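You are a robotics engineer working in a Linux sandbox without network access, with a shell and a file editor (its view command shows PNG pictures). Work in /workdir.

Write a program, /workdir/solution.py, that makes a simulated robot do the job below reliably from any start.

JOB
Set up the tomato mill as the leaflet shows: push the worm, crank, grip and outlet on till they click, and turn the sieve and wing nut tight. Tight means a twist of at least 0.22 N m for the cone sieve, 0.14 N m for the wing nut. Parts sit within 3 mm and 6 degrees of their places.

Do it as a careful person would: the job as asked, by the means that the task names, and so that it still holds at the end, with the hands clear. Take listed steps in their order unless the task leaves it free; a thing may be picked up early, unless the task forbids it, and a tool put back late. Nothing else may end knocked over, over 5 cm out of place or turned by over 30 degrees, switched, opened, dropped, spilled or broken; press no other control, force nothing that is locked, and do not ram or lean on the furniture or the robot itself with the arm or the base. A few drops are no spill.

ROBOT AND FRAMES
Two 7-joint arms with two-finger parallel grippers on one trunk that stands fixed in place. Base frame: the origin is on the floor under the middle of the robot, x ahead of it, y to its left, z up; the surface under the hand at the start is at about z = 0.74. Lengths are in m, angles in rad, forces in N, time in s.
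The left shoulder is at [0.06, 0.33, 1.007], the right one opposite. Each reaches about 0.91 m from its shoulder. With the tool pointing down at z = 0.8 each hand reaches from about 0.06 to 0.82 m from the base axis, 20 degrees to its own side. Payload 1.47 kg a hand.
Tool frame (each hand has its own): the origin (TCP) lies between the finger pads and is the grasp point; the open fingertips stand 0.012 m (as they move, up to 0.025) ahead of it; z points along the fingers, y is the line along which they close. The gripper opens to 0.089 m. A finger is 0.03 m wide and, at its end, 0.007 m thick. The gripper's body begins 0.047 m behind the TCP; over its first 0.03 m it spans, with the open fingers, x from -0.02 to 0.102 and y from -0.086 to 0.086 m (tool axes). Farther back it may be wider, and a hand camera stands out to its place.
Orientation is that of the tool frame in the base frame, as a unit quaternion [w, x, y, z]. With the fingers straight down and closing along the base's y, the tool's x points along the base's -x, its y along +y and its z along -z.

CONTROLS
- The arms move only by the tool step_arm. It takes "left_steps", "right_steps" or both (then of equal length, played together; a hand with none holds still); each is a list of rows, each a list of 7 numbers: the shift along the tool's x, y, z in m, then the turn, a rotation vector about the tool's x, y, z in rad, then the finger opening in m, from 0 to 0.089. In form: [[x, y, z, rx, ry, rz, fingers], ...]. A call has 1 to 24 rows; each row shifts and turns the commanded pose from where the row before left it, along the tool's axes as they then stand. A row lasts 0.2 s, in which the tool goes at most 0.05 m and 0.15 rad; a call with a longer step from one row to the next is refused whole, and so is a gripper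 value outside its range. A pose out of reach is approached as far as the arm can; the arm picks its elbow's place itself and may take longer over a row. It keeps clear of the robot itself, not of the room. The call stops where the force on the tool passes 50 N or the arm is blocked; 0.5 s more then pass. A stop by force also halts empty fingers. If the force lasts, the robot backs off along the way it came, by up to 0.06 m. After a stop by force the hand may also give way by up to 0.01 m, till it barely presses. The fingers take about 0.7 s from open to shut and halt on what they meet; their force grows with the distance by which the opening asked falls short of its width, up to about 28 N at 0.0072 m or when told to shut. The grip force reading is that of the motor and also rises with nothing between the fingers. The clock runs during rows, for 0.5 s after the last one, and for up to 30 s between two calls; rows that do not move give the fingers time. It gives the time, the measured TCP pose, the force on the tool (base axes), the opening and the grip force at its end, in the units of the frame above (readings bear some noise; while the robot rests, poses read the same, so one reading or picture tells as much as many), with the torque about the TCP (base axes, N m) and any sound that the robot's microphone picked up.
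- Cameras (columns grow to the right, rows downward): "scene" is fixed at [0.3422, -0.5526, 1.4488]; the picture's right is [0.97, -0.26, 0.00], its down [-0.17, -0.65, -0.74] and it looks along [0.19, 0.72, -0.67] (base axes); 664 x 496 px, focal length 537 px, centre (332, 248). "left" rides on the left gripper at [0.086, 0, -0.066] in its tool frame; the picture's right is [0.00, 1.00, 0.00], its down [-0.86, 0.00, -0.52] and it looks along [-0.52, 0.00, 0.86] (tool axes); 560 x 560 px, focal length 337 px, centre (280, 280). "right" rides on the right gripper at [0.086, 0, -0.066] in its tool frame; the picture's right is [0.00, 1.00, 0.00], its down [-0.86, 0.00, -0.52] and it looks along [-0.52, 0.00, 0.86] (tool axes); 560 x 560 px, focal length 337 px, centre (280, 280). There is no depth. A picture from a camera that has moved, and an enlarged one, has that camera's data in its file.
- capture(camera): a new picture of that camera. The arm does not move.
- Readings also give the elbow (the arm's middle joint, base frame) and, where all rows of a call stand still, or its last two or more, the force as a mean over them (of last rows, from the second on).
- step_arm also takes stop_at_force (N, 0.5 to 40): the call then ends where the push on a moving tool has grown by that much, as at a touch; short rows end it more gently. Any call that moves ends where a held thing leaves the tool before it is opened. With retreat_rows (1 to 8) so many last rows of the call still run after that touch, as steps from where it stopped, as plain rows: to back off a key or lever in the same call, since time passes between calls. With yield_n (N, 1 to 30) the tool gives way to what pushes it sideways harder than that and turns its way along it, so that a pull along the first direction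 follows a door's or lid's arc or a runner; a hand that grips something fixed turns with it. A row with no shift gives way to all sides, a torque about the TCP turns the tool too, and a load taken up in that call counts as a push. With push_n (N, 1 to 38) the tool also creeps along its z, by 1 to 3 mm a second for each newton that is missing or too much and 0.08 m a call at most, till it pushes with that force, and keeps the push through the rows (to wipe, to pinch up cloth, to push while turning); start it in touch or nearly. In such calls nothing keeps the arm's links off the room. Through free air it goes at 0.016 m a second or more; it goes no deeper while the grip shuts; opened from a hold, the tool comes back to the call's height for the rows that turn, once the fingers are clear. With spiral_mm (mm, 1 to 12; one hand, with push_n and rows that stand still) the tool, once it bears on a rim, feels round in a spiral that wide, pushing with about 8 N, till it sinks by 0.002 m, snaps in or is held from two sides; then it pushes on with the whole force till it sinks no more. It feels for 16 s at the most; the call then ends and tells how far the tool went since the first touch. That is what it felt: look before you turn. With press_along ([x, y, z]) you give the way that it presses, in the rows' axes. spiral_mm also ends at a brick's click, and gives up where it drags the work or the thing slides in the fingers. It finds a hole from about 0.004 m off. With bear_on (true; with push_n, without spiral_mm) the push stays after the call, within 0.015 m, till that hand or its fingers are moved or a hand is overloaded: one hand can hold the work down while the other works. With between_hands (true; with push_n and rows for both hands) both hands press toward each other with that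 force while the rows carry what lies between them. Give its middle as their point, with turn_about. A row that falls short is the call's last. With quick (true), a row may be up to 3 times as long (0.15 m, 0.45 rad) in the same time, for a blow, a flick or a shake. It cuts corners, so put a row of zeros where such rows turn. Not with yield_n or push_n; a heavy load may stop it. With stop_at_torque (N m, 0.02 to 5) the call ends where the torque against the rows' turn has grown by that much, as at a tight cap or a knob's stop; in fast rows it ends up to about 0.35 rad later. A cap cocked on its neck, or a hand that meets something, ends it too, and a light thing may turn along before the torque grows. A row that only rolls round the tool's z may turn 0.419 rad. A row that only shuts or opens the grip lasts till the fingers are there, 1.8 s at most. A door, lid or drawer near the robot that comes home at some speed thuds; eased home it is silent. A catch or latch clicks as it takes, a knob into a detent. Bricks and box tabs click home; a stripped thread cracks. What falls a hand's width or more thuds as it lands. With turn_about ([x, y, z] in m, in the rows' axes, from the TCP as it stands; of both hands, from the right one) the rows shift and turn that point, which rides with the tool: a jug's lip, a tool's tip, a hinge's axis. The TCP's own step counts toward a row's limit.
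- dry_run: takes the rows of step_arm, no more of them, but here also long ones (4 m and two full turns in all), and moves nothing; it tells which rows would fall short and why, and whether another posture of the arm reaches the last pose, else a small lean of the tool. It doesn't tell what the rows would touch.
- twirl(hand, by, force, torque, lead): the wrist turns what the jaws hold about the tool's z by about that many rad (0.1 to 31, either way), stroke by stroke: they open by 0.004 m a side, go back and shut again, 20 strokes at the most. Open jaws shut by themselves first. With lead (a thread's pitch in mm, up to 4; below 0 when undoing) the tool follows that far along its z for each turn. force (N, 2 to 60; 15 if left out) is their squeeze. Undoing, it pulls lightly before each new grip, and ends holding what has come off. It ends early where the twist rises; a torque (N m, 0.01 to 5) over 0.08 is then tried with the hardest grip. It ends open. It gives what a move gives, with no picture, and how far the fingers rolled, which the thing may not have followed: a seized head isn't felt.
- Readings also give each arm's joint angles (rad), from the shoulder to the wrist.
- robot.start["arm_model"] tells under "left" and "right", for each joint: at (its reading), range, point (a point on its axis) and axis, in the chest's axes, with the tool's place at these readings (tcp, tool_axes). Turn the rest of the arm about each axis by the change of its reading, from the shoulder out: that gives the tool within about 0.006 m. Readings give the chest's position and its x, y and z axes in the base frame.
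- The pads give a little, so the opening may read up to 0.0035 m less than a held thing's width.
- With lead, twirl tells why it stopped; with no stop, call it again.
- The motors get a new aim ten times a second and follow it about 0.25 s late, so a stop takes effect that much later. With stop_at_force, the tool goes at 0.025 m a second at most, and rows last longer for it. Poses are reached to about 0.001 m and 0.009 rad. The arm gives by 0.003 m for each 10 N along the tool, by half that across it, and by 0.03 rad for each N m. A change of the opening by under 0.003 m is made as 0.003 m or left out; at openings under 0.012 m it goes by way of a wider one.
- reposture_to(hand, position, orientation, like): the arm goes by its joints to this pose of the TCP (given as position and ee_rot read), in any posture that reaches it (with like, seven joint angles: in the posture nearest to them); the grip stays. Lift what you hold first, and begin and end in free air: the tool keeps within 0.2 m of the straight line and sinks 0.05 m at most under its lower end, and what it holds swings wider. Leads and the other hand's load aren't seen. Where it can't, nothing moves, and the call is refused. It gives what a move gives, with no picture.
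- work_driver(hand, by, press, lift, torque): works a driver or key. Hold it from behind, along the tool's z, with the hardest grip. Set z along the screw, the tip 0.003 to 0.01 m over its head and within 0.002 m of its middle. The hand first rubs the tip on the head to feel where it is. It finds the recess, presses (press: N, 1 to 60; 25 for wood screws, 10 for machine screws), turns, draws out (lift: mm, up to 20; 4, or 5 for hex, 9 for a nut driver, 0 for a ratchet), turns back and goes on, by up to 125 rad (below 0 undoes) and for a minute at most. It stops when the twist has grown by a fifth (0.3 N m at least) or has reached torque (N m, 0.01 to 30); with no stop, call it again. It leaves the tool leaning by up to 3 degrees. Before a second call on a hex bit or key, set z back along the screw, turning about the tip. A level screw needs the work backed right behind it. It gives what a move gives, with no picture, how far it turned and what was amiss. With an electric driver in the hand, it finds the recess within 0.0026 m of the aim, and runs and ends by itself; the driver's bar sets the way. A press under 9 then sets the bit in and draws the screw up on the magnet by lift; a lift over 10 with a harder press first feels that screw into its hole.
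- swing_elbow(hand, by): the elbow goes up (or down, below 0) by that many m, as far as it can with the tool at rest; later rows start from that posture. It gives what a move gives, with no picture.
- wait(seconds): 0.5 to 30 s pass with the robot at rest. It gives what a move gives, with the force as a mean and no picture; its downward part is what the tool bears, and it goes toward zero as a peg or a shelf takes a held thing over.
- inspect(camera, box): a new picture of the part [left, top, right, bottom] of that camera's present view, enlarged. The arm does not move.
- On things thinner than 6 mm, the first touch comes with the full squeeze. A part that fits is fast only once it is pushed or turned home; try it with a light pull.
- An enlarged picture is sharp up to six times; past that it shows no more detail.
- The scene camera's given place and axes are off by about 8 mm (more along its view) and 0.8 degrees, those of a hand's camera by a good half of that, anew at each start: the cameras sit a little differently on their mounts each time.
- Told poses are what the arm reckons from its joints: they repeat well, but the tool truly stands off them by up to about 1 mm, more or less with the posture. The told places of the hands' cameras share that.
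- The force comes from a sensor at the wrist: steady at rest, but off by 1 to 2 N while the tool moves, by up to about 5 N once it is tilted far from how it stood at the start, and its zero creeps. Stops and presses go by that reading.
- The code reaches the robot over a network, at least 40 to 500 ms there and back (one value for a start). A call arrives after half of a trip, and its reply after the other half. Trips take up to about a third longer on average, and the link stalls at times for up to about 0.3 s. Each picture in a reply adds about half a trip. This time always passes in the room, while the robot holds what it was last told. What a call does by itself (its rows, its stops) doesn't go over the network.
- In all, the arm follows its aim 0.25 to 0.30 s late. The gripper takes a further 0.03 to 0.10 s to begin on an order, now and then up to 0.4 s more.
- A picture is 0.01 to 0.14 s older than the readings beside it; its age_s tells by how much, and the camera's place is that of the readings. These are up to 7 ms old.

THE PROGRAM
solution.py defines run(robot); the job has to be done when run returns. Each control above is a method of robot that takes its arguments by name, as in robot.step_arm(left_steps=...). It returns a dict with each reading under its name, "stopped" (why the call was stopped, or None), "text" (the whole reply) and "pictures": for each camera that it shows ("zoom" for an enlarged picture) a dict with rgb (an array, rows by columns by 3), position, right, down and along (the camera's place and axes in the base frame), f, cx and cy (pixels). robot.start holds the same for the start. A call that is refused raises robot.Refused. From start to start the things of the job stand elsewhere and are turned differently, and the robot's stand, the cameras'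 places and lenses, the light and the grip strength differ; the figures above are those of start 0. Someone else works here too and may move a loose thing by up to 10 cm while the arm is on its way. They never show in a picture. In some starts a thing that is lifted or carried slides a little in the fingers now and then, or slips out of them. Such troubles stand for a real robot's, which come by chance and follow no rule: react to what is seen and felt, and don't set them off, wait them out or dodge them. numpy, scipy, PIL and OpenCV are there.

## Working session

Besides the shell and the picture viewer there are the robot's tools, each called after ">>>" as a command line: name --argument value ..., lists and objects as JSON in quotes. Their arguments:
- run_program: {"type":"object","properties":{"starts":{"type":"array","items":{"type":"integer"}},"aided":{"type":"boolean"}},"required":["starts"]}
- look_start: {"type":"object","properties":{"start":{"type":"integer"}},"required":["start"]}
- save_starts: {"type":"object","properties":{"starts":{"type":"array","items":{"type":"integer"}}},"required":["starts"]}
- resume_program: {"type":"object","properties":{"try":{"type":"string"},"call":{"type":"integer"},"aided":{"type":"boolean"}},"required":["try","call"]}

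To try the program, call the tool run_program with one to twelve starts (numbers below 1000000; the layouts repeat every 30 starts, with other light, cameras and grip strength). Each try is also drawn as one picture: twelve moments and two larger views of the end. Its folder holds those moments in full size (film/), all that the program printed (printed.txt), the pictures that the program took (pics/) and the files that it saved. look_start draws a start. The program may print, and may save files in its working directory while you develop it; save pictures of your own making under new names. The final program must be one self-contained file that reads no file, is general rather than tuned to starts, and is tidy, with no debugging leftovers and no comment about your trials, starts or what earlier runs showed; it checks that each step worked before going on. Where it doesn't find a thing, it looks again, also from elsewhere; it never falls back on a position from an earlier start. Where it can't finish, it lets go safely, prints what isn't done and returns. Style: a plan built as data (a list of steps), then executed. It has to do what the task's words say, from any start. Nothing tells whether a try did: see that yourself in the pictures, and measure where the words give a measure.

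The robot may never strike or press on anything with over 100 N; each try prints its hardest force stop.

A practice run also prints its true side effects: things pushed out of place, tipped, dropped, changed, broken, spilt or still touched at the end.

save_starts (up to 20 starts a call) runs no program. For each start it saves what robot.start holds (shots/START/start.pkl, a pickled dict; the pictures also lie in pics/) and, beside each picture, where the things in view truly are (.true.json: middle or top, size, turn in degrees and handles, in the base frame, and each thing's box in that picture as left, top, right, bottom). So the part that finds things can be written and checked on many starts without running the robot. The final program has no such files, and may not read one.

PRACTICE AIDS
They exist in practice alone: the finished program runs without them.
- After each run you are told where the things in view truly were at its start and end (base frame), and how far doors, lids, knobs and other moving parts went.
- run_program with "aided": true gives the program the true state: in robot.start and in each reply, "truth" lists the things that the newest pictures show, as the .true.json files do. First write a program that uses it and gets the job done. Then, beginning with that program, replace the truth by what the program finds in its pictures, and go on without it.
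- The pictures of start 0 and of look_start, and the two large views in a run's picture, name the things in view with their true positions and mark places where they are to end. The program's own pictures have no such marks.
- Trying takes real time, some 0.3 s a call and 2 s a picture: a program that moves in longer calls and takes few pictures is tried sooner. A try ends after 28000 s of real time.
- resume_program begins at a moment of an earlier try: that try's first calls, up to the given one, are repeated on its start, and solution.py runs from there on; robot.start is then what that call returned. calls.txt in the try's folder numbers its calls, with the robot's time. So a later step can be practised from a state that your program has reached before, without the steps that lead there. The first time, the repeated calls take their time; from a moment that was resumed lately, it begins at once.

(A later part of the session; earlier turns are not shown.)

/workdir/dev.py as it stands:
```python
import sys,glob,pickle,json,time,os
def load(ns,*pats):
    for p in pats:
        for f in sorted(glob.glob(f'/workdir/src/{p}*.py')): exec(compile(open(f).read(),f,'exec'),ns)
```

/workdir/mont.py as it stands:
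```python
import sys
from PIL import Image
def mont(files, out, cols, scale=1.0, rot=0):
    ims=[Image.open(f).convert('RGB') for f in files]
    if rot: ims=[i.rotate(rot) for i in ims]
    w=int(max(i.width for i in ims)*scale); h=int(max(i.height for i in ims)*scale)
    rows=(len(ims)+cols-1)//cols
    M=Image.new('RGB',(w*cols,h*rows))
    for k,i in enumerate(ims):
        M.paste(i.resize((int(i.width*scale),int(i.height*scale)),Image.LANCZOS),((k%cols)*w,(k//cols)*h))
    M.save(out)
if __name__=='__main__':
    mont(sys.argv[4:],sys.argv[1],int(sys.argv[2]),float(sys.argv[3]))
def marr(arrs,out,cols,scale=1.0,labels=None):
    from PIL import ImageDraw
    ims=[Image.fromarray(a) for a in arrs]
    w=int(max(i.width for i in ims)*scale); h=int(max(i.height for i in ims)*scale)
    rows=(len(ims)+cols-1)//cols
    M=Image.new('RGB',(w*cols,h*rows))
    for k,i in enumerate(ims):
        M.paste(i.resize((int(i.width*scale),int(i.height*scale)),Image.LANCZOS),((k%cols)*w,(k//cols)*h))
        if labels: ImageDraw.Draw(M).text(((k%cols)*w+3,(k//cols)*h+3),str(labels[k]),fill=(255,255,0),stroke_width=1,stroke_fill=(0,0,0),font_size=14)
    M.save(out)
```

```bash
cd /workdir; cat src/70_carry.py
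```

```text
# ---------------------------------------------------------------- laying out ways

HOVER = 0.06    # the hand comes to a part, and leaves it, straight over this distance
LIFT = 0.04
AHEAD = 0.012   # a part is lined up this far before it meets its place
PLAY = 0.045    # the angle by which a part may swivel as the fingers take it
SAG = 0.007     # a part that sags in the fingers may touch the counter this much too soon


def backed(*distances):
    """Moves of the tool against its z. A move is a pair: one in the room, then one in the tool's frame."""
    return [(np.eye(4), shift(z=-distance)) for distance in distances]


def drawn(direction, *distances):
    return [(pose(direction * distance), np.eye(4)) for distance in distances]


def screwed(T, *angles):
    """Moves round the z axis of a pose, the way that tightens a thread."""
    return [(T @ turn(-Z * angle) @ inverse(T), np.eye(4)) for angle in angles]


TAKING = backed(HOVER, HOVER / 2, 0) + drawn(Z, LIFT / 2, LIFT)
PULLING = backed(HOVER, HOVER / 2, 0, HOVER)
NOTHING = np.zeros((0, 4))


def staged(tools, moves):
    return np.stack([outer @ tools @ inner for outer, inner in moves], -3)


@dataclass
class Berths:
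    """Poses any one of which will do for a part, what each costs, and how far the part is led to it."""
    poses: np.ndarray
    costs: np.ndarray = 0.0
    run_up: np.ndarray = None


@dataclass
class Way:
    """Tool poses for one hand to go through, for a part at place, with the posture in which to begin."""
    cost: float = np.inf
    hand: str = None
    grasp: Grasp = None
    place: np.ndarray = None
    tools: np.ndarray = None
    posture: np.ndarray = None
    each: np.ndarray = np.inf   # what the way would cost with each of the berths that were on offer


def total(ways):
    return sum(way.cost for way in ways)


def wake(part, place, run_up):
    """The balls through which a part passes on its way to a place; the crank swings when it is let go."""
    poses = [pose(run_up * share) @ place for share in (0, 0.5, 1)]
    if part is CRANK and abs(run_up[2]) < MM:
        poses += [aimed(place[:3, 3] - 0.005 * Y, place[:3, 2], (np.sin(angle), 0, -np.cos(angle)))
                  for angle in np.radians(degrees(-80, 80, 10))]
    return swept(np.array(poses), load_balls(part))


class Planner(Lookout):
    """Lays out ways for the hands, without moving them."""

    def rooms(self, hand, without):
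        """The rooms that count for a way: firm things, things that could be pushed, and all of them."""
        firm = [(shape, T) for shape, T in self.things(*without, *self.loose()) if shape is not LEAFLET]
        light = [(shape, T) for shape, T in self.things(*without, *self.mounted) if shape not in (MILL, WORM_REST)]
        return self.room(firm), self.room(light), self.room(firm + light, other(hand), self.home(other(hand)))

    def lying(self, part):
        """The berths that stand for the part as it lies now."""
        T = self.poses[part]
        if part is NUT and part not in self.mounted and abs(T[2, 2]) < 0.5:     # level fingers, however its wings lean
            T = T @ turn(Z * np.arctan2(-T[2, 0], T[2, 1]))
        return Berths(T @ spins(part))

    def way(self, hand, rooms, grasp, berths, moves, play=0.0):
        """The handiest way to lead a grasp through the moves, with its part in one of the berths."""
        (firm, light, whole), balls = rooms, hand_balls(grasp.opening).copy()
        balls[:, 3] += play * np.maximum(np.hypot(balls[:, 0], balls[:, 2] - 0.012) - 0.02, 0)
        tools = staged(berths.poses @ grasp.tool, moves)
        dislike = grasp.cost / 2 + 0.15 * self.blamed.count((hand, grasp))
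        costs = np.where(tools[:, :, 2, 2].max(1) < 0.25, berths.costs + dislike, np.inf)
        free = np.isfinite(costs)
        costs[free] += 0.5 * crowding(firm.around(tools[free], balls).min(1) - 0.0005, 0.012)
        free = np.isfinite(costs)
        costs[free] += 2 * crowding(light.around(tools[free], balls, counter=False).min(1) - 0.003, 0.02)
        free = np.flatnonzero(np.isfinite(costs))
        reach, q = follow(self.rig.arms[hand], whole, tools[free], self.rig.joints(hand))
        if not np.isfinite(reach).any():
            return Way()
        costs[free] += reach
        best = np.argmin(costs)
        return Way(costs[best], hand, grasp, berths.poses[best], tools[best], q[np.argmin(costs[free])], costs)

    def best_way(self, grasps, berths, moves, without):
        rooms = {hand: self.rooms(hand, without) for hand in HANDS}
        return min((self.way(hand, rooms[hand], grasp, berths, moves) for hand in HANDS for grasp in grasps),
                   key=lambda way: way.cost)

    def unblocked(self, part, berths, without):
        """The berths, with a cost added where loose parts stand in the part's own path."""
        room = self.room([(each.shape, self.poses[each]) for each in self.loose(*without)])
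        paths = np.array([wake(part, place, berths.run_up) for place in berths.poses])
        clearance = room.clearance(paths[..., :3], paths[0, :, 3], counter=False)
        return Berths(berths.poses, berths.costs + 2 * crowding(clearance - 0.003, 0.015), berths.run_up)

    def placing(self, hand, rooms, grasp, berths, play=0.0):
        moves = drawn(berths.run_up, 1, 0.5) + backed(0, HOVER / 2, HOVER)
        return self.way(hand, rooms, grasp, berths, moves, play)

    def handling(self, part, sources, berths, without=(), grasps=None):
        """The two handiest ways by which to take the part from one of the sources and put it in a berth."""
        best, each, without = (Way(), Way()), np.inf, (part, *without)
        berths = self.unblocked(part, berths, without)
        for hand in sorted(HANDS, reverse=bool(sources.poses[0, 1, 3] + berths.poses[0, 1, 3] < 0.1)):
            rooms = self.rooms(hand, without)
            for grasp in GRASPS[part] if grasps is None else grasps:
                put = self.placing(hand, rooms, grasp, berths, PLAY)
                if put.cost < total(best):
                    take = self.way(hand, rooms, grasp, sources, TAKING)
                    best, each = min(best, (take, put), key=total), np.minimum(each, take.each + put.cost)
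        best[0].each = each
        return best

    def tugging(self, part, without=()):
        """The handiest way to pull a part out of a corner by a rough grasp."""
        T = self.poses[part]
        return self.best_way(tugs(part, T), Berths(T[None]), PULLING, (part, *without))

    def boxed_in(self, part):
        """The loose parts that would be hard to take up once this part is on the mill."""
        def effort(each):
            return self.best_way(SHIFTING[each], self.lying(each), TAKING, self.loose()).cost

        mounted = part.shape, self.mill @ part.seat
        now = {each: effort(each) for each in self.loose(part)
               if self.room([mounted]).apart_from_things(load_balls(each, self.poses[each])) < 0.11}
        self.fixtures.append(mounted)
        harder = [each for each in now if effort(each) > max(0.9, now[each] + 0.4)]
        self.fixtures.pop()
        return sorted(harder, key=lambda each: self.poses[each][0, 3])

    def bulk_of(self, ways):
        """The balls through which hand and arm pass on the ways."""
        balls = []
        for way in ways:
            arm = self.rig.arms[way.hand]
            balls += [swept(way.tools, hand_balls(way.grasp.opening)), np.c_[arm.bulk(way.posture)[0], arm.radii]]
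        return np.concatenate(balls)

    def free_spots(self, part, up, keep_clear=NOTHING):
        """Berths on the counter with room round them, away from the mill and from the given balls."""
        rest = resting(part, up)
        body = apply(rest, part.shape.corners)
        offsets = np.array(list(itertools.product(np.arange(-0.25, 0.11, 0.02), np.arange(-0.18, 0.41, 0.02))))
        spots = offsets + self.mill[:2, 3]
        taken = np.concatenate([apply(T, shape.skin[::len(shape.skin) // 400 + 1]) for shape, T in self.things(part)])
        radius = np.linalg.norm(body[:, :2], axis=1).max()
        space = cKDTree(taken[:, :2]).query(spots)[0] - radius
        inside = np.minimum(offsets - WORKTOP[0], WORKTOP[1] - offsets).min(1) - radius
        low = keep_clear[keep_clear[:, 2] - keep_clear[:, 3] < body[:, 2].max() + 0.03]
        spared = (cdist(spots, low[:, :2]) - low[:, 3]).min(1, initial=1.0) - radius
        from_work = np.hypot(offsets[:, 0], offsets[:, 1] - np.clip(offsets[:, 1], -0.2, 0.22))
        costs = (2 * crowding(space - 0.012, 0.09) + crowding(inside - 0.015, 0.07) + 2 * crowding(spared - 0.01, 0.04)
                 + 4 * np.maximum(0.2 - from_work, 0) + 0.5 * np.linalg.norm(spots - (0.45, 0.1), axis=1))
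        chosen = []
        for number in np.argsort(costs):
            if len(chosen) < 6 and all(np.linalg.norm(spots[number] - spots[k]) > 0.07 for k in chosen):
                chosen.append(number)
        poses = [shift(*spots[k]) @ turn(Z * yaw) @ rest for k in chosen for yaw in np.radians(degrees(0, 330, 30))]
        return Berths(np.array(poses), np.repeat(costs[chosen], 12), 2 * AHEAD * Z)


# ---------------------------------------------------------------- picking and carrying

class Carrier(Planner):
    """Picks parts up, carries them and leads them to their places."""

    def holder(self, part):
        return next((hand for hand, (load, _) in self.held.items() if load is part), None)

    def make_room(self, part, lay_out, also=lambda ways: NOTHING):
        """The ways that lay_out gives, after loose parts that cramp them have been set aside."""
        ways, ease, movable = lay_out(()), 1 if len(self.blamed) < 2 else 0.3, self.loose(part)
        while movable and total(ways) > 1.3 * ease * len(ways):
            ideal = lay_out(movable)
            if not total(ideal) + 1.5 * ease < total(ways):
                break
            balls = np.concatenate([self.bulk_of(ideal), also(ideal)])
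            distance, nearest = min(((self.room([(each.shape, self.poses[each])]).apart_from_things(balls), each)
                                     for each in movable), key=by_score)
            if distance > 0.025:
                break
            movable.remove(nearest)
            if self.clear_away(nearest, balls):
                ways = lay_out(())
        return ways

    def set_aside(self, part, choices, worth=np.inf):
        """Moves a loose part to the handiest of several sets of spots, if that is worth it; tells whether it was."""
        options = [(self.handling(part, self.lying(part), spots, (), SHIFTING[part]), spots) for spots in choices]
        (take, put), spots = min(options, key=lambda option: total(option[0]))
        if not total((take, put)) < worth:
            return False
        self.pick(part, take)
        self.put_down(take.hand, spots)
        return True

    def clear_away(self, part, keep_clear=NOTHING):
        """Moves a loose part to a free spot as it rests, if need be by a rough grasp; tells whether it could."""
        T, up = self.poses[part], max(part.ups, key=lambda up: (self.lying(part).poses[:, 2, :3] @ unit(up)).max())
        if self.set_aside(part, [self.free_spots(part, up, keep_clear)]):
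            return True
        way = self.tugging(part)
        if not np.isfinite(way.cost):
            return False
        self.pick(part, way)
        self.put_down(way.hand, self.free_spots(part, T[2, :3], keep_clear))
        return True

    def stopovers(self, part, berths):
        """For each way that the part can rest: free spots, at the cost of going on from there to the berths."""
        choices = []
        for up in part.ups:
            spots = self.free_spots(part, up)
            take, _ = self.make_room(part, lambda without: self.handling(part, spots, berths, without))
            if choices and not np.isfinite(take.cost):
                take, _ = self.handling(part, spots, choices[-1], (), SHIFTING[part])
            looks = spots.poses[:, :3, 0 if part.sides else 2:].reshape(len(spots.poses), -1)
            onward = np.where(cdist(looks, looks) < 1e-4, take.each, np.inf).min(1)
            choices.append(Berths(spots.poses, onward + 0.3 * len(choices), spots.run_up))
        return choices

    def fetch(self, part, berths):
        """Takes the part up so that it can go to one of the berths, by way of free spots if need be."""
        for each in self.boxed_in(part) if part.travel else ():
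            self.clear_away(each, wake(part, berths.poses[0], berths.run_up))
        for moved in range(5):
            take, put = self.make_room(part, lambda without: self.handling(part, self.lying(part), berths, without),
                                       lambda ways: wake(part, ways[1].place, berths.run_up))
            if total((take, put)) > 4 and self.set_aside(part, self.stopovers(part, berths), total((take, put))):
                continue
            if np.isfinite(total((take, put))):
                self.pick(part, take)
                return take.hand
            if moved:
                break
            self.make_room(part, lambda without: [self.tugging(part, without)])
            self.clear_away(part)
        self.search(part, self.poses[part])
        raise Setback(f"no hand can bring the {part.name} to its place")

    def begin(self, way):
        """Takes a hand to the first pose of a way, with the other one out of it."""
        rig, hand, opening, empty = self.rig, way.hand, way.grasp.opening, way.hand not in self.held
        self.park(other(hand))
        if empty:
            self.latest = hand, way.grasp
        if empty and rig.gap(hand) > opening + 0.003:
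            rig.grip(hand, opening)
        self.travel(hand, way.posture, make_way=False)
        if empty and rig.gap(hand) < opening - 0.002:
            rig.grip(hand, opening)

    def reach_in(self, hand, tool):
        """Leads the open fingers straight to a pose; if they don't get there, they come back."""
        rig, outside = self.rig, tool @ shift(z=-HOVER)
        rig.glide(hand, tool @ shift(z=-0.8 * HOVER))
        if not rig.glide(hand, tool, stop_at_force=5)["stopped"]:
            rig.arrive(hand, tool, stop_at_force=4)
        if apart(rig.tool(hand), tool)[0] > 0.003:
            rig.glide(hand, outside)
            raise Setback(f"the {hand} fingers did not get where they should close")

    def seize(self, part, way, T):
        """Closes a hand on the part, which has been seen at T."""
        rig, hand = self.rig, way.hand
        hold = inverse(self.poses[part]) @ way.place @ way.grasp.tool
        self.poses[part] = T
        self.reach_in(hand, T @ hold)
        rig.grip(hand, 0)
        if not 0.3 * way.grasp.width < rig.gap(hand) or abs(rig.gap(hand) - way.grasp.width) > way.grasp.doubt:
            rig.grip(hand, way.grasp.opening)
            rig.glide(hand, T @ hold @ shift(z=-HOVER))
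            raise Setback(f"the fingers did not close on the {part.name}")
        del self.poses[part]
        self.held[hand] = part, inverse(hold)

    def pick(self, part, way):
        rig, hand, was = self.rig, way.hand, self.poses[part]
        self.begin(way)
        score, T = self.close_look(hand, part, was)
        if score < SURE - 0.1:
            self.search(part, was)
        if score < SURE - 0.1 or self.glance(hand) or self.glance(other(hand)):
            raise Setback("a part has been moved")
        self.spun[part] = inverse(self.poses[part]) @ way.place
        self.seize(part, way, T)
        self.taken_from[part] = self.load(hand)
        away = way.tools[-1] @ inverse(way.tools[2])
        if rig.glide(hand, away @ rig.tool(hand), pace=0.005, stop_at_force=8)["stopped"]:
            rig.give_way(hand)
        self.look_at_load(hand)

    def still_held(self, hand):
        """Makes sure that the load has not left the fingers."""
        if self.rig.gap(hand) < 1.2 * MM:
            raise Setback(f"the {self.held[hand][0].name} left the fingers")

    def look_at_load(self, hand):
        """Measures how the part sits in the fingers; gives the share of its edges that bear that out."""
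        rig, (part, T) = self.rig, self.held[hand]
        view = rig.picture(hand, apply(rig.tool(hand) @ T, part.shape.middle), part.shape.radius + 0.008)
        view = view or rig.picture(hand)
        self.still_held(hand)
        to_camera, pads = inverse(view.eye.mount), shift(z=fingertip(view.gap) - 0.012)

        def slipped(x):
            return pads @ twist(x) @ inverse(pads) @ T

        sight = Sight(view, part.shape, lambda x: to_camera @ slipped(x), view.cover(self.things()))
        down = unit(-rig.tool(hand)[2, :3] * (1, 0, 1))
        unturned, _ = fit([sight], (0.002, 0.0005, 0.002, 0.002, 0.002, 0.002), (2, 1.2))
        # Each guess: where to begin, how far the part may slide and swivel, the reaches, and a handicap.
        guesses = [(unturned, 0.002, 0.05, (0.8, 0.6, 0.6), 0.0), (np.zeros(6), 0.001, 0.05, (2, 1.2, 0.8, 0.6), 0.01)]
        guesses += [((*down * slip, 0, 0, 0), 0.006, 0.04, (3, 2, 1, 0.6), 0.06) for slip in (0.004, 0.008)]
        guesses += [((x, 0, z, 0, angle, 0), 0.006, 0.2, (5, 3, 2, 1, 0.6), 0.06)
                    for x, z, angle in itertools.product((0, -0.005, 0.005), (0, 0.005), (0, -0.2, 0.2))]
        best = -1.0, 0.0, unturned
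        for start, slide, swivel, reaches, handicap in guesses:
            if swivel > 0.1 and best[0] > 0.58:
                break
            x, support = fit([sight], (slide, 0.0005, slide, 0.02, swivel, 0.02), reaches, start)
            best = max(best, (support - handicap - 0.3 * abs(x[4]), support, x), key=by_score)
        self.held[hand] = part, slipped(best[2])
        return best[1]

    def load(self, hand):
        """The pose of the part that a hand holds."""
        return self.rig.tool(hand) @ self.held[hand][1]

    def line_up(self, hand, berths):
        """Carries the load to the run-up to one of the berths; gives that berth, or None if none can be reached."""
        rig = self.rig
        for allowed in (0.006, 0.006, 0.009, 0.012):
            part, T = self.held[hand]
            grasp = Grasp(inverse(T), rig.gap(hand), min(rig.gap(hand) + 0.012, OPEN))
            way = self.placing(hand, self.rooms(hand, ()), grasp, self.unblocked(part, berths, ()))
            if not np.isfinite(way.cost):
                break
            self.begin(way)
            self.look_at_load(hand)
            distance, angle = apart(inverse(T), inverse(self.held[hand][1]))
            if distance + 0.1 * angle < allowed:
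                rig.arrive(hand, pose(berths.run_up - unit(berths.run_up) * AHEAD / 2) @ way.place
                           @ inverse(self.held[hand][1]))
                return way.place
        return None

    def slide(self, hand, place, direction, slack, feel=True, bear=True):
        """Leads the load along a direction till it bears at most slack short of a place; tells if it got there."""
        rig = self.rig

        def left():
            return (place[:3, 3] - self.load(hand)[:3, 3]) @ direction

        def astray():
            return np.linalg.norm(np.cross(place[:3, 3] - self.load(hand)[:3, 3], direction)) > 0.0042

        for _ in range(5):
            rig.glide(hand, pose(direction * (left() + 0.001)) @ rig.tool(hand), pace=0.002, stop_at_force=4)
            self.still_held(hand)
            stuck_at = left()
            if bear or left() > slack:
                rig.push(hand, direction, *((5, 8) if feel else (2.5, 5)), yield_n=2 if feel else 6)
            if feel and left() > max(slack, stuck_at - 0.003):
                rig.push(hand, direction, 6, 2, spiral_mm=3)
            self.still_held(hand)
            if left() <= slack or astray():
                break
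        if not bear and left() < 0:
            rig.glide(hand, pose(direction * left()) @ rig.tool(hand), pace=0.002, yield_n=2)
        return -0.006 < left() <= slack and not astray()

    def let_go(self, hand, spare=0.012):
        """Opens the fingers and draws the hand straight back."""
        rig, part = self.rig, self.held[hand][0]
        self.poses[part] = self.load(hand)
        del self.held[hand]
        rig.grip(hand, rig.gap(hand) + spare)
        rig.glide(hand, rig.tool(hand) @ shift(z=-HOVER), pace=0.005, stop_at_force=15)

    def resting_berths(self, hand, spots):
        """The spots, with the load rolled so that the fingers lie level; if they need it, it may stay a little high."""
        part = self.held[hand][0]
        rolls = spins(part, 2) @ inverse(self.spun[part])
        poses, costs = np.concatenate(spots.poses[:, None] @ rolls), np.repeat(spots.costs, len(rolls))
        return Berths(np.concatenate([shift(z=height) @ poses for height in (0, 0.005, 0.012)]),
                      np.concatenate([costs, costs + 10, costs + 15]), spots.run_up)

    def put_down(self, hand, *choices):
        """Sets the load down in one of the given spots, else where it was taken from, else anywhere free."""
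        part = self.held[hand][0]
        anywhere = (self.resting_berths(hand, self.free_spots(part, up)) for up in part.ups)
        back = Berths(self.taken_from[part][None], 0.0, LIFT * Z)
        for berths in itertools.chain([self.resting_berths(hand, spots) for spots in choices], [back], anywhere):
            place = self.line_up(hand, berths)
            if place is not None:
                break
        else:
            raise Setback(f"there is no spot on which to set the {part.name}")
        if not self.slide(hand, place, -Z, SAG * np.clip(len(self.blamed), 1, 3), feel=False):
            self.rig.glide(hand, shift(z=LIFT) @ self.rig.tool(hand))
            raise Setback(f"the {part.name} did not come down on the counter")
        self.let_go(hand)
        score, T = self.close_look(hand, part, place)
        self.poses[part] = T
        if score < SURE - 0.1:
            self.search(part, place)
```

```bash
cd /workdir; cat src/60_look.py src/80_fit.py src/85_plan.py src/90_run.py
```

```text
# ---------------------------------------------------------------- looking

SURE = 0.42     # the score from which a close picture counts as showing a part
PLAIN = 0.52    # the score from which one picture of a part is enough


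class Lookout(Bench):
    """Finds the mill and the parts with the hand cameras."""

    def survey(self):
        """Measures the mill from close by, which also sets the cameras right, and finds all the parts."""
        rig, close = self.rig, []
        for hand, azimuths in (("right", (255, 185)), ("left", (105, 175))):
            for azimuth in azimuths:
                cameras = viewpoints(self.mill[:3, 3], 0.26, (azimuth - 10, azimuth + 10), (45, 55))
                rolled = cameras[:, :3, 0] @ rig.tool(hand)[:3, 1]
                self.look_from(hand, cameras, np.abs(rolled))
                close += [rig.picture(hand), rig.picture(hand, self.mill[:3, 3], 0.075)]
        views = [self.overview(hand, -0.09, y) for hand, y in zip(HANDS, (0.27, -0.08))]
        self.mill = calibrate(list(rig.eyes.values()), close + views, self.mill, (4, 2, 1, 0.7))
        self.fixtures[0] = MILL, self.mill
        hunches = {}
        for part in PARTS:
            score, T = self.spot(part, views + close[::4] * bool(part.shape.radius < 0.05), HANDS, usual=True)
            (self.poses if score > PLAIN else hunches)[part] = T
        for part, hunch in hunches.items():
            self.search(part, hunch)
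        worm = self.poses[WORM]
        self.fixtures.append((WORM_REST, aimed((*apply(worm, 0.1055 * Z)[:2], TABLE), Z, worm[:3, 2])))
        self.floor = TABLE

    def find_mill(self):
        """Finds the mill and its leaflet. If the pictures don't show the mill, the hands turn for others."""
        rig = self.rig
        for _ in range(4):
            views = [rig.picture(hand) for hand in HANDS]
            fits = [settle(views, MILL, guess, (0.01, 0.01, 0.001, 1e-4, 1e-4, 0.01), (12, 8, 6, 4, 3, 2), play=0.005)
                    for view in views
                    for guess in sweep([Chart(view, ())], MILL, [shift(z=TABLE + AXIS_HEIGHT)],
                                       ((0.35, -0.4), (0.9, 0.6)), count=2)]
            mill, support = max(fits, key=lambda entry: entry[1], default=(None, 0))
            if support > 0.32:
                break
            for hand in HANDS:
                rig.glide(hand, rig.tool(hand) @ turn(0.5 * Z * np.sign(rig.joints(hand)[6])))
        else:
            raise Setback("the mill is nowhere to be seen")
        self.mill = calibrate(list(rig.eyes.values()), views, mill, (14, 10, 7, 5, 3, 2, 1))
        self.fixtures = [(MILL, self.mill)]
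        guesses = sweep([Chart(view, self.fixtures) for view in views], LEAFLET,
                        [shift(z=TABLE) @ turn(Z * yaw) for yaw in np.arange(-0.15, 0.16, 0.015)],
                        self.mill[:2, 3] + ((0.07, -0.1), (0.24, 0.25)), count=6)
        fits = [settle(views, LEAFLET, guess, (0.01, 0.01, 0.001, 1e-4, 0.01, 0.05), (10, 6, 4, 2), self.fixtures)
                for guess in guesses]
        self.fixtures += [(LEAFLET, T) for T, _ in sorted(fits, key=lambda entry: -entry[1])[:1]]

    def overview(self, hand, x, y):
        """A picture of the counter from high above a place, given in the mill's frame."""
        self.look_from(hand, viewpoints(apply(self.mill, (x, y, -AXIS_HEIGHT)), 0.42, (180,), (70, 80, 90)),
                       np.repeat((0.4, 0.1, 0), 12))
        return self.rig.picture(hand)

    def close_look(self, hand, part, guess, *rivals):
        """Fits a resting part in an enlarged picture; gives its score and pose. A rival has to fit clearly better."""
        view = self.rig.picture(hand, apply(guess, part.shape.middle), part.shape.radius + 0.015)
        best = 0.0, guess
        for start in (guess, *rivals) if view else ():
            score, T = examine([view], part, start, self.things(part), (4, 2.5, 1.5, 1, 0.7))
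            best = (score, T) if score > best[0] + 0.04 else best
        return best

    def spot(self, part, views, hands, usual, fallen=False):
        """Seeks the part in pictures, and has the hands look closely where it seems to be; gives a score and a pose."""
        best = 0.0, self.mill
        for score, guess in candidates(views, part, self.things(part), self.mill[:2, 3] + WORKTOP, usual):
            for hand in sorted(hands, key=lambda hand: apart(self.rig.tool(hand), guess)[0]):
                if score > 0.2 and best[0] < PLAIN + 0.15 * fallen and self.in_sight(hand, part, guess) > 0.35:
                    rivals = end_for_end(part, guess) if fallen or part is WORM else ()
                    best = max(best, self.close_look(hand, part, guess, *rivals), key=by_score)
        return best

    def search(self, part, near):
        """Looks for a part from several places, first near the given pose."""
        self.poses.pop(part, None)
        start = np.clip((inverse(self.mill) @ near)[:2, 3], (-0.2, -0.15), (0.04, 0.33))
        places = [start, (-0.15, -0.08), (-0.15, 0.25), (0.06, -0.1), (0.06, 0.2), (-0.2, 0.08), (0.0, 0.35)]
        best = 0.0, near
        for x, y in sorted(places, key=lambda place: np.linalg.norm(place - start)):
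            hand = "left" if self.mill[1, 3] + y > 0.1 else "right"
            with contextlib.suppress(Setback):
                view = self.overview(hand, *self.rng.normal((x, y), 0.01 * min(len(self.blamed), 3)))
                for usual in (True, False):
                    if best[0] < PLAIN + 0.1:
                        best = max(best, self.spot(part, [view], [hand], usual, fallen=True), key=by_score)
            if best[0] > PLAIN:
                break
        if best[0] < SURE:
            raise Setback(f"the {part.name} is nowhere to be seen")
        self.poses[part] = best[1]

    def in_sight(self, hand, part, T):
        """The share of a part at T that a hand's camera has in plain view."""
        rig, eye = self.rig, self.rig.eyes[hand]
        camera = rig.tool(hand) @ eye.mount
        gripper = [(shape(rig.gap(hand)), rig.tool(hand)) for shape in (fingers, knuckles)]
        loads = [(load.shape, rig.tool(holder) @ inside) for holder, (load, inside) in self.held.items()]
        cover = np.concatenate([shape.front(inverse(camera) @ at) for shape, at in gripper + loads + self.things(part)])
        dots = apply(inverse(camera) @ T, part.shape.dots)
        framed = np.abs(dots[:, :2]).max(1) * eye.f < dots[:, 2] * (eye.size / 2 - 10)
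        balls = np.concatenate([np.c_[arm.bulk(rig.joints(name))[0], arm.radii][(arm.link < 6) | (name != hand)]
                                for name, arm in rig.arms.items()]
                               + [swept(rig.tool(other(hand))[None], hand_balls(rig.gap(other(hand))))])
        centres = apply(inverse(camera), balls[:, :3])
        along = np.clip(dots @ centres.T / (dots ** 2).sum(1, keepdims=True), 0, 1)
        behind_arm = (np.linalg.norm(along[..., None] * dots[:, None] - centres, axis=2) < balls[:, 3] + 0.012).any(1)
        return np.mean(framed & ~behind_arm & ~hidden(dots, cover))

    def glance(self, hand):
        """Checks the loose parts that a hand's camera sees, and seeks any that are gone; tells if one has moved."""
        shown = [part for part in self.loose() if self.in_sight(hand, part, self.poses[part]) > 0.7]
        view, moved, gone = self.rig.picture(hand) if shown else None, False, {}
        for part in shown:
            was = self.poses[part]
            T, support = settle([view], part.shape, was, freedom(part, was), (3, 2), self.things(part), 150)
            if support > 0.45 and apart(T, was)[0] < 0.007:
                continue
            score, T = self.close_look(hand, part, was)
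            if score < SURE - 0.1:
                gone[part] = self.poses.pop(part)
            elif apart(T, was)[0] > 0.012:
                self.poses[part], moved = T, True
        for part, place in gone.items():
            self.search(part, place)
        return moved or bool(gone)


# ---------------------------------------------------------------- fitting parts

STROKE = np.radians(60)     # how far the hand turns a threaded part at a time
HARDEST_PUSH = 32
TIGHT_ENOUGH = 1.4          # times the twist that is asked
LIKELY_ROLLS = {NUT: np.arange(12) * np.pi / 12, CRANK: np.arange(-3, 4) * 0.06, WORM: np.arange(8) * np.pi / 4}


def roll_of(T):
    return np.arctan2(T[1, 0], T[0, 0])


class Fitter(Carrier):
    """Puts parts on the mill, makes them fast and checks them."""

    def seat_of(self, part):
        if part is GRIP:
            return self.poses[CRANK] @ inverse(CRANK.seat) @ GRIP.seat
        return self.mill @ part.seat

    def berths(self, part):
        """Where the grasp that carries the part may leave it."""
        seat, short = self.seat_of(part), 0.056 if part is WORM else part.proud
        turns, costs = spins(part), 0.0
        if part in (CRANK, NUT):
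            angles = np.radians(degrees(-90, 90) if part is CRANK else np.r_[degrees(45, 70, 5), degrees(225, 250, 5)])
            turns, costs = np.array([turn(Z * angle) for angle in angles]), 0.2 * np.abs(angles) * (part is CRANK)
        return Berths(seat @ shift(z=short) @ turns, costs, seat[:3, 2] * (part.travel + AHEAD - short))

    def put_on(self, part):
        """Fetches the part and leads it on to the mill, or to its place on the counter."""
        if part in self.mounted:
            return
        rig, berths = self.rig, self.berths(part)
        hand = self.holder(part) or self.fetch(part, berths)
        for _ in range(2):
            place = self.line_up(hand, berths)
            if place is None:
                break
            outside, outward, rig.clicked = rig.tool(hand), place[:3, 2], False
            if self.slide(hand, place, -outward, 0.002 if part.travel else SAG, part.travel > 0, part is not WORM):
                self.mounted.append(part)
                return
            depth = (outside - rig.tool(hand))[:3, 3] @ outward
            rig.glide(hand, pose(outward * (depth + AHEAD)) @ rig.tool(hand), pace=0.004, yield_n=3)
        self.put_down(hand)
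        raise Setback(f"the {part.name} would not go on as it sat in the fingers")

    def release(self, part):
        """Lets go of a part that is on the mill, and sees where it has come to rest."""
        hand = self.holder(part)
        if hand:
            self.let_go(hand)
            if part is CRANK:
                self.rig.call("wait", seconds=5)
        self.see_on_mill(part)

    def match(self, view, part, guess):
        """How well a picture shows a mounted part near a guess, or farther off its seat, and its pose."""
        spread = np.r_[np.full(3, 0.0015), 0.02 + 0.15 * np.abs(guess[:3, 2]) * (part.sides > 0 or part is WORM)]
        best = 0.0, guess
        for out in np.arange(0, part.travel * (part is not WORM) + MM, 0.005):
            if out > 0.008 and best[0] > PLAIN:
                break
            for roll in LIKELY_ROLLS.get(part, [0]):
                T, support = settle([view], part.shape, guess @ shift(z=out) @ turn(Z * roll),
                                    spread if part.travel else freedom(part, guess), (3, 2, 1, 0.6),
                                    self.things(part), 900 if part is WORM else 300)
                score = support + 0.1 * (part is WORM) - min(15 * apart(T, guess)[0], 0.06)
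                best = max(best, (score, T), key=by_score)
        return best

    def well_placed(self, hand, part, T):
        """Whether a hand's camera happens to stand where it can measure a part at T."""
        camera = (self.rig.tool(hand) @ CAMERA)[:3, 3]
        if not part.travel:
            return camera[2] > TABLE + 0.14 and self.in_sight(hand, part, T) > 0.5
        return part is not CRANK and abs(unit(apply(T, part.shape.middle) - camera) @ T[:3, 2]) < 0.85

    def see_on_mill(self, part, from_elsewhere=False):
        """Measures a part that should be on the mill, from several places if need be."""
        rig, seat = self.rig, self.seat_of(part)
        last = inverse(seat) @ self.poses[part]
        height, roll = max(last[2, 3], 0) * (part.travel > 0), 0 if part is CRANK else roll_of(last)
        guess = seat @ shift(z=0 if from_elsewhere else height) @ turn(Z * roll)
        middle, best = apply(guess, part.shape.middle), (0.0, guess)
        hand = min(HANDS, key=lambda hand: np.linalg.norm(rig.tool(hand)[:3, 3] - middle))
        sides = [(230, 255), (180, 205)] if part is CRANK else [(150, 180, 210), (120, 240)]
        if from_elsewhere:
            sides.reverse()
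        elif self.well_placed(hand, part, guess):
            sides.insert(0, ())
        for azimuths in sides:
            if azimuths:
                self.look_from(hand, viewpoints(middle, 0.22, azimuths, (30, 45) if part.travel else (45, 55)))
            if self.in_sight(hand, part, guess) > 0.2:
                view = rig.picture(hand, middle, part.shape.radius + 0.015) or rig.picture(hand)
                best = max(best, self.match(view, part, guess), key=by_score)
            if best[0] > PLAIN:
                break
        self.poses[part] = best[1]
        if best[0] < PLAIN - 0.13:
            self.mounted.remove(part)
            del self.poses[part]
            raise Setback(f"the {part.name} is not where it was put")

    def misturn(self, part):
        """How far a part is turned about its axis from how it should be, where that matters."""
        roll = roll_of(inverse(self.seat_of(part)) @ self.poses[part])
        return np.angle(np.exp(1j * roll * part.sides)) / part.sides if part in (CRANK, DISH) else 0.0

    def misfit(self, part):
        """How far a part is from its seat: sideways, along its axis, and by what angle."""
        off = inverse(self.seat_of(part)) @ self.poses[part]
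        x, y, z = apply(off, Z * part.shape.middle) - Z * part.shape.middle
        return np.hypot(x, y), z, max(abs(self.misturn(part)), angle_of(off[:3, 2], Z))

    def lead_on(self, part):
        """Takes a new hold of a part that is on the mill, and leads it to its seat."""
        self.release(part)
        rig, T, seat = self.rig, self.poses[part], self.seat_of(part) @ shift(z=part.proud)
        off = inverse(seat) @ T
        place = seat @ turn(Z * (roll_of(off) - self.misturn(part)))
        moves = backed(HOVER, 0) + drawn(-seat[:3, 2], off[2, 3])
        way, = self.make_room(part, lambda without: [
            self.best_way(LEADING[part], self.lying(part), moves, (part, *without))])
        if not np.isfinite(way.cost):
            raise Setback(f"no hand can get at the {part.name}")
        self.begin(way)
        self.seize(part, way, T)
        if part is not CRANK:   # the camera sees only its hub, which tells nothing of how it is turned
            self.look_at_load(way.hand)
        rig.glide(way.hand, place @ shift(z=off[2, 3]) @ inverse(self.held[way.hand][1]),
                  pace=0.002, spin=0.02, stop_at_force=12)
        if part.travel and not self.slide(way.hand, place, -seat[:3, 2], 0.005 if part is WORM else 0.002):
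            raise Setback(f"the {part.name} would not go on")

    def true_up(self, part):
        """Lets go of the part, and sets it right till it is turned as it should be and stands where it should."""
        self.release(part)
        for _ in range(3):
            sideways, along, _ = self.misfit(part)
            near = along < 2 * MM + 3 * part.proud if part.travel else sideways < 1.1 * MM
            if self.rig.clicked or near and abs(self.misturn(part)) < np.radians(1.2):
                break
            self.lead_on(part)
            self.release(part)

    def push_till_click(self, hand, direction):
        """Pushes harder by degrees till a click is heard or the hand slides on, then eases off."""
        rig, start = self.rig, self.rig.tool(hand)[:3, 3]
        for force in range(8, HARDEST_PUSH + 1, 4):
            if rig.clicked or (rig.tool(hand)[:3, 3] - start) @ direction > 0.009:
                break
            rig.push(hand, direction, force, 7, yield_n=2)
        rig.push(hand, direction, 1, 10, yield_n=2)

    def click(self, part):
        """Pushes the part home with the hand that holds it, or else with the fingertips on its end."""
        rig, hand, outward = self.rig, self.holder(part), self.seat_of(part)[:3, 2]
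        if hand:
            self.push_till_click(hand, -outward)
            self.let_go(hand)
        if not rig.clicked:
            self.see_on_mill(part)
            around = Berths(self.poses[part] @ spins(BUSH))
            way, = self.make_room(part, lambda without: [
                self.best_way(PRESSING[part], around, drawn(outward, 0.025, 0), (part, WORM, *without))])
            if not np.isfinite(way.cost):
                raise Setback(f"no hand can press on the {part.name}")
            self.begin(way)
            rig.arrive(way.hand, pose(outward * 0.018) @ way.tools[1])
            rig.glide(way.hand, pose(-outward * (self.misfit(part)[1] + 0.005)) @ way.tools[1],
                      pace=0.002, stop_at_force=5)
            self.push_till_click(way.hand, -outward)
            rig.glide(way.hand, pose(outward * 0.028) @ rig.tool(way.hand), pace=0.007)
        if not rig.clicked:
            raise Setback(f"the {part.name} did not click")
        self.poses[part] = self.poses[part] @ shift(z=-self.misfit(part)[1])

    def turning_way(self, part, T, without):
        """The handiest way for a stroke on a threaded part at T.

        The fingers can't grip across the nut's wings, so after a stroke one of them flicks the near wing on.
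        """
        rolls = np.radians(degrees(0, 355, 5))
        starts = Berths(np.array([T @ turn(Z * roll) for roll in rolls]), 2 * np.sin(rolls) ** 2 * (part is NUT))
        ways = []
        for grasp in TURNING[part]:
            moves = backed(HOVER) + screwed(T, *np.linspace(0, STROKE, 5))
            if part is NUT:
                moves += [(moves[-1][0], shift(0, -aside * grasp.tool[1, 1], -0.0185)) for aside in (0, 0.045, 0)]
            ways.append(self.best_way([grasp], starts, moves, (part, WORM, *without)))
        return min(ways, key=lambda way: way.cost)

    def tighten(self, part):
        """Turns the part down its thread, stroke by stroke, till it bears well over the twist that is asked."""
        self.release(part)
        if self.misfit(part)[1] > part.proud + 0.003:
            self.lead_on(part)
            self.release(part)
        rig, seat, flick = self.rig, self.seat_of(part), part is NUT
        T = seat @ shift(z=part.proud / 2) @ turn(Z * roll_of(inverse(seat) @ self.poses[part]))
        forth = screwed(T, *np.linspace(0, STROKE, 5))
        way, = self.make_room(part, lambda without: [self.turning_way(part, T, without)])
        if not np.isfinite(way.cost):
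            raise Setback(f"no hand can turn the {part.name}")
        hand, arc = way.hand, way.tools[1:6]
        self.begin(way)
        self.reach_in(hand, arc[0])
        due = int(part.turns * 2 * np.pi / (np.pi if flick else STROKE))
        held_fast = 0
        for stroke in range(2 * due + 6):
            rig.grip(hand, 0)
            ahead = staged(rig.tool(hand), forth[1:])
            stopped = rig.glide(hand, *ahead, spin=0.09 if stroke < due - 1 else 0.022,
                                stop_at_torque=2 * part.twist + 0.08, **rig.bearing(hand, -T[:3, 2], 3))["stopped"]
            borne, turned = rig.twisting(hand, T), apart(rig.tool(hand), arc[0])[1]
            across_wings = rig.gap(hand) > way.grasp.width + 0.012
            rig.grip(hand, way.grasp.opening)
            tight = borne - rig.twisting(hand, T) > TIGHT_ENOUGH * part.twist or "torque" in str(stopped)
            if flick and not tight and not across_wings and turned > 0.9 * STROKE:
                rig.glide(hand, way.tools[6])
                rig.glide(hand, way.tools[7], pace=0.005, stop_at_force=12)
                rig.glide(hand, way.tools[8], arc[-1])
            rig.glide(hand, *arc[int(min(turned / STROKE, 0.99) * 4)::-1], spin=0.14)
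            held_fast = held_fast + 1 if tight else 0
            if held_fast == 2:
                break
        rig.glide(hand, way.tools[0])
        self.poses[part] = seat
        if held_fast < 2:
            raise Setback(f"the {part.name} did not come tight")

    def in_place(self, part):
        sideways, along, angle = self.misfit(part)
        return np.hypot(sideways, along) < (2.5 if part.travel else 2) * MM and angle < np.radians(5)

    def check(self, part):
        """Lets go of the part and makes sure that it sits in its place."""
        self.release(part)
        if not self.in_place(part):
            self.see_on_mill(part, from_elsewhere=True)
        if not self.in_place(part):
            sideways, along, angle = self.misfit(part)
            self.rig.clicked &= bool(along < 2 * MM)
            raise Setback(f"the {part.name} is {np.hypot(sideways, along) / MM:.1f} mm and "
                          f"{np.degrees(angle):.0f} degrees off its place")
        seat = self.seat_of(part)
        self.poses[part] = seat @ turn(Z * roll_of(inverse(seat) @ self.poses[part]))
        self.blamed.clear()

    def take_stock(self, part):
        """After a setback: makes sure where everything is, and that no hand holds another part than this one."""
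        self.blamed.append(self.latest)
        for hand, (load, _) in list(self.held.items()):
            if self.rig.gap(hand) < 1.2 * MM or self.look_at_load(hand) < 0.25:
                self.let_go(hand)
                self.find_again(load)
            elif load is not part:
                self.put_down(hand)
        for each in PARTS:
            if each not in self.poses and not self.holder(each):
                self.search(each, self.taken_from.get(each, self.mill))
        if part is GRIP and not self.held:
            self.see_on_mill(CRANK, from_elsewhere=len(self.blamed) % 2 == 0)

    def withdraw(self):
        """Lets go of everything, on the mill or on the counter, and takes both hands clear."""
        for hand in sorted(HANDS, key=lambda hand: self.rig.tool(hand)[2, 3]):
            if hand in self.held:
                part = self.held[hand][0]
                if part in self.mounted or self.rig.gap(hand) < 1.2 * MM:
                    self.let_go(hand)
                else:
                    self.put_down(hand)
            self.park(hand)

    def find_again(self, part):
        if part in self.mounted:
            self.see_on_mill(part)
        else:
            self.search(part, self.poses[part])


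# ---------------------------------------------------------------- the plan

TRIES = 10


@dataclass
class Step:
    words: str
    actions: tuple      # methods of the Fitter; each raises a Setback if it did not work
    part: Part = None


PLAN = [
    Step("find the mill and its parts", ("find_mill", "survey")),
    Step("push the worm in till it clicks", ("put_on", "lead_on", "click", "check"), WORM),
    Step("slide the bush on the shaft", ("put_on", "true_up", "check"), BUSH),
    Step("push the crank on till it clicks", ("put_on", "true_up", "click", "check"), CRANK),
    Step("turn the wing nut tight", ("put_on", "tighten", "check"), NUT),
    Step("push the grip on till it clicks", ("put_on", "click", "check"), GRIP),
    Step("turn the sieve tight", ("put_on", "tighten", "check"), SIEVE),
    Step("push the outlet on till it clicks", ("put_on", "click", "check"), OUTLET),
    Step("set the hopper in the throat", ("put_on", "true_up", "check"), HOPPER),
    Step("stand the pusher in the hopper", ("put_on", "true_up", "check"), PUSHER),
    Step("set the cup under the outlet", ("put_on", "true_up", "check"), CUP),
    Step("set the dish under the sieve", ("put_on", "true_up", "check"), DISH),
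    Step("see that the cup is still in its place", ("put_on", "true_up", "check"), CUP),
]
LAST = Step("take the hands clear", ("withdraw",))


def carry_out(fitter, step):
    """Goes through a step's actions, and takes them up again after a setback; tells whether it is done."""
    done, arguments = 0, [step.part] if step.part else []
    for attempt in range(TRIES):
        try:
            if attempt and step.part:
                fitter.take_stock(step.part)
                done *= step.part in fitter.mounted and done < len(step.actions) - 1
            for action in step.actions[done:]:
                getattr(fitter, action)(*arguments)
                done += 1
            return True
        except (Setback, ArithmeticError, LookupError, ValueError) as setback:
            print(f"{step.words}: {setback}")
    return False


def run(robot):
    fitter = Fitter(Rig(robot))
    undone = list(itertools.dropwhile(lambda step: carry_out(fitter, step), PLAN))
    if fitter.mill is not None and not carry_out(fitter, LAST):
        undone.append(LAST)
    print("Not done: " + "; ".join(step.words for step in undone) if undone else "The tomato mill is set up.")
```

```bash
cd /workdir; cat runs/070_start48/printed.txt | tail; tail -5 runs/070_start48/calls.txt | cut -c1-300; ls -la --time-style=full-iso runs/070_start48 | tail -22; cat off.py; cat x0.py | head -80; free -m; ulimit -a | head -20
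```

```text
299 581.2 s step_arm
300 583.8 s step_arm
301 585.6 s step_arm
302 588.0 s step_arm
303 588.1 s inspect
-rw-r--r--   1 agent agent   41872 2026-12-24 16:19:06.794054042 +0000 237_on_crank.jpg
-rw-r--r--   1 agent agent   40665 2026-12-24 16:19:33.501387312 +0000 253_on_crank.jpg
-rw-r--r--   1 agent agent   37034 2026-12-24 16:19:37.453161719 +0000 256_on_crank.jpg
-rw-r--r--   1 agent agent   39660 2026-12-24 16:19:59.388578702 +0000 271_on_crank.jpg
-rw-r--r--   1 agent agent   37570 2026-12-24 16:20:03.865916967 +0000 274_on_crank.jpg
-rw-r--r--   1 agent agent   36562 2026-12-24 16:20:30.903156581 +0000 289_on_crank.jpg
-rw-r--r--   1 agent agent   35353 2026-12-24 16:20:56.550054042 +0000 295_look_outlet.jpg
-rw-r--r--   1 agent agent   36047 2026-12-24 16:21:00.191300092 +0000 298_look_wingnut.jpg
-rw-r--r--   1 agent agent   37028 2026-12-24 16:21:09.876713672 +0000 303_load_outlet.jpg
-rw-r--r--   1 agent agent    6168 1970-01-01 00:00:00.000000000 +0000 calls.txt
drwxr-xr-x   2 agent agent    4096 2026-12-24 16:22:31.218054042 +0000 film
-rw-r--r--   1 agent agent 1213787 1970-01-01 00:00:00.000000000 +0000 film.png
-rw-r--r--   1 agent agent   53868 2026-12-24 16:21:09.880879959 +0000 log.txt
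-rw-r--r--   1 agent agent   26986 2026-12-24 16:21:08.978917622 +0000 meta.pkl
drwxr-xr-x   2 agent agent   12288 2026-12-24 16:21:08.926153842 +0000 pics
-rw-r--r--   1 agent agent       0 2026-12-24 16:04:00.147307423 +0000 printed.txt
-rw-r--r--   1 agent agent  126209 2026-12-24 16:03:59.578054042 +0000 solution.py
-rw-r--r--   1 agent agent 2881526 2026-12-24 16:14:44.858054042 +0000 state_142.pkl
-rw-r--r--   1 agent agent 2882748 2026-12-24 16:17:24.047556841 +0000 state_204.pkl
-rw-r--r--   1 agent agent 2883627 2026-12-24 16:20:30.904526673 +0000 state_289.pkl
-rw-r--r--   1 agent agent 2879380 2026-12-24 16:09:04.098054042 +0000 state_40.pkl
-rw-r--r--   1 agent agent 2880107 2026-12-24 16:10:59.374054042 +0000 state_63.pkl
import os; os.environ['OMP_NUM_THREADS']='1'
from dev import *
load(globals(),'[0-8]')
exec(open('/workdir/devtail.py').read()); exec(open('/workdir/x0.py').read())
from mont import marr
def state(run,n):
    so=sys.stdout; cwd=os.getcwd(); os.chdir('/tmp'); b=begin(None,glob.glob(f'/workdir/runs/{run}*/state_{n}.pkl')[0]); sys.stdout=so; os.chdir(cwd); return b
def pic(f):
    d=json.load(open(f[:-4]+'.json')); d['rgb']=np.array(Image.open(f).convert('RGB')); return d
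def mkeye(d):
    e=Eye.__new__(Eye); e.__dict__.update(d); return e
def runviews(r,only=None):
    d=sorted(glob.glob(f'/workdir/runs/{r}*'))[-1]; fs=[f for f in sorted(glob.glob(d+'/pics/*.png'),key=lambda f:int(os.path.basename(f).split('_')[0])) if '/000_' not in f]
    M=pickle.load(open(d+'/meta.pkl','rb')); fs=fs[-len(M):]
    return {m['n']:View(pic(f),mkeye(m['eye']),m['gap']) for m,f in zip(M,fs) if m and (only is None or m['n'] in only)}
def resume(robot,run,n,call=None):
    import glob
    b=begin(robot,glob.glob(f'/workdir/runs/{run}*/state_{n}.pkl')[0])
    if call: NC[0]=call
    b.rig.readings.update(robot.start)
    return b,b.rig
def tr(b,hand,name):
    b.rig.picture(hand); truth(b,name)
def mv(b,hand,d,n=1,still=0,**o):
    r=b.rig; P('mv',np.array(d)); return r.rows(hand,[np.r_[r.tool(hand)[:3,:3].T@np.array(d)*MM/n,0,0,0]]*n+[np.zeros(6)]*still,**o)
_ts=Fitter.take_stock
def _ts2(self,part):
    snapshot(self,'setback'); _ts(self,part)
Fitter.take_stock=_ts2
_print=print
def print(*a,**k):
    e=sys.exc_info()[1]
    if e is not None and not isinstance(e,Setback) and type(e).__name__!='Refused': traceback.print_exc(file=sys.stdout)
    _print(*a,**k)
def steps(b,first,last=99,tries=1):
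    global TRIES; TRIES=tries
    if isinstance(first,Part): first=[s.part for s in PLAN].index(first)
    if isinstance(last,Part): last=[s.part for s in PLAN].index(last)
    for st in PLAN[first:last+1]:
        P('=====',st.words)
        try: ok=carry_out(b,st)
        except Exception: traceback.print_exc(file=sys.stdout); ok=False
        if b.mill is not None: ORG[:]=b.mill[:3,3]
        snapshot(b,(st.part.name if st.part else 'survey')+(' done' if ok else ' FAILED'))
        if not ok: break
               total        used        free      shared  buff/cache   available
Mem:            3987         289        3782          13          78        3697
Swap:              0           0           0
real-time non-blocking time  (microseconds, -R) unlimited
core file size              (blocks, -c) 0
data seg size               (kbytes, -d) unlimited
scheduling priority                 (-e) 0
file size                   (blocks, -f) unlimited
pending signals                     (-i) 15864
max locked memory           (kbytes, -l) 8192
max memory size             (kbytes, -m) unlimited
open files                          (-n) 20000
pipe size                (512 bytes, -p) 8
POSIX message queues         (bytes, -q) 819200
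real-time priority                  (-r) 0
stack size                  (kbytes, -s) 8192
cpu time                   (seconds, -t) unlimited
max user processes                  (-u) 15864
virtual memory              (kbytes, -v) unlimited
file locks                          (-x) unlimited
```

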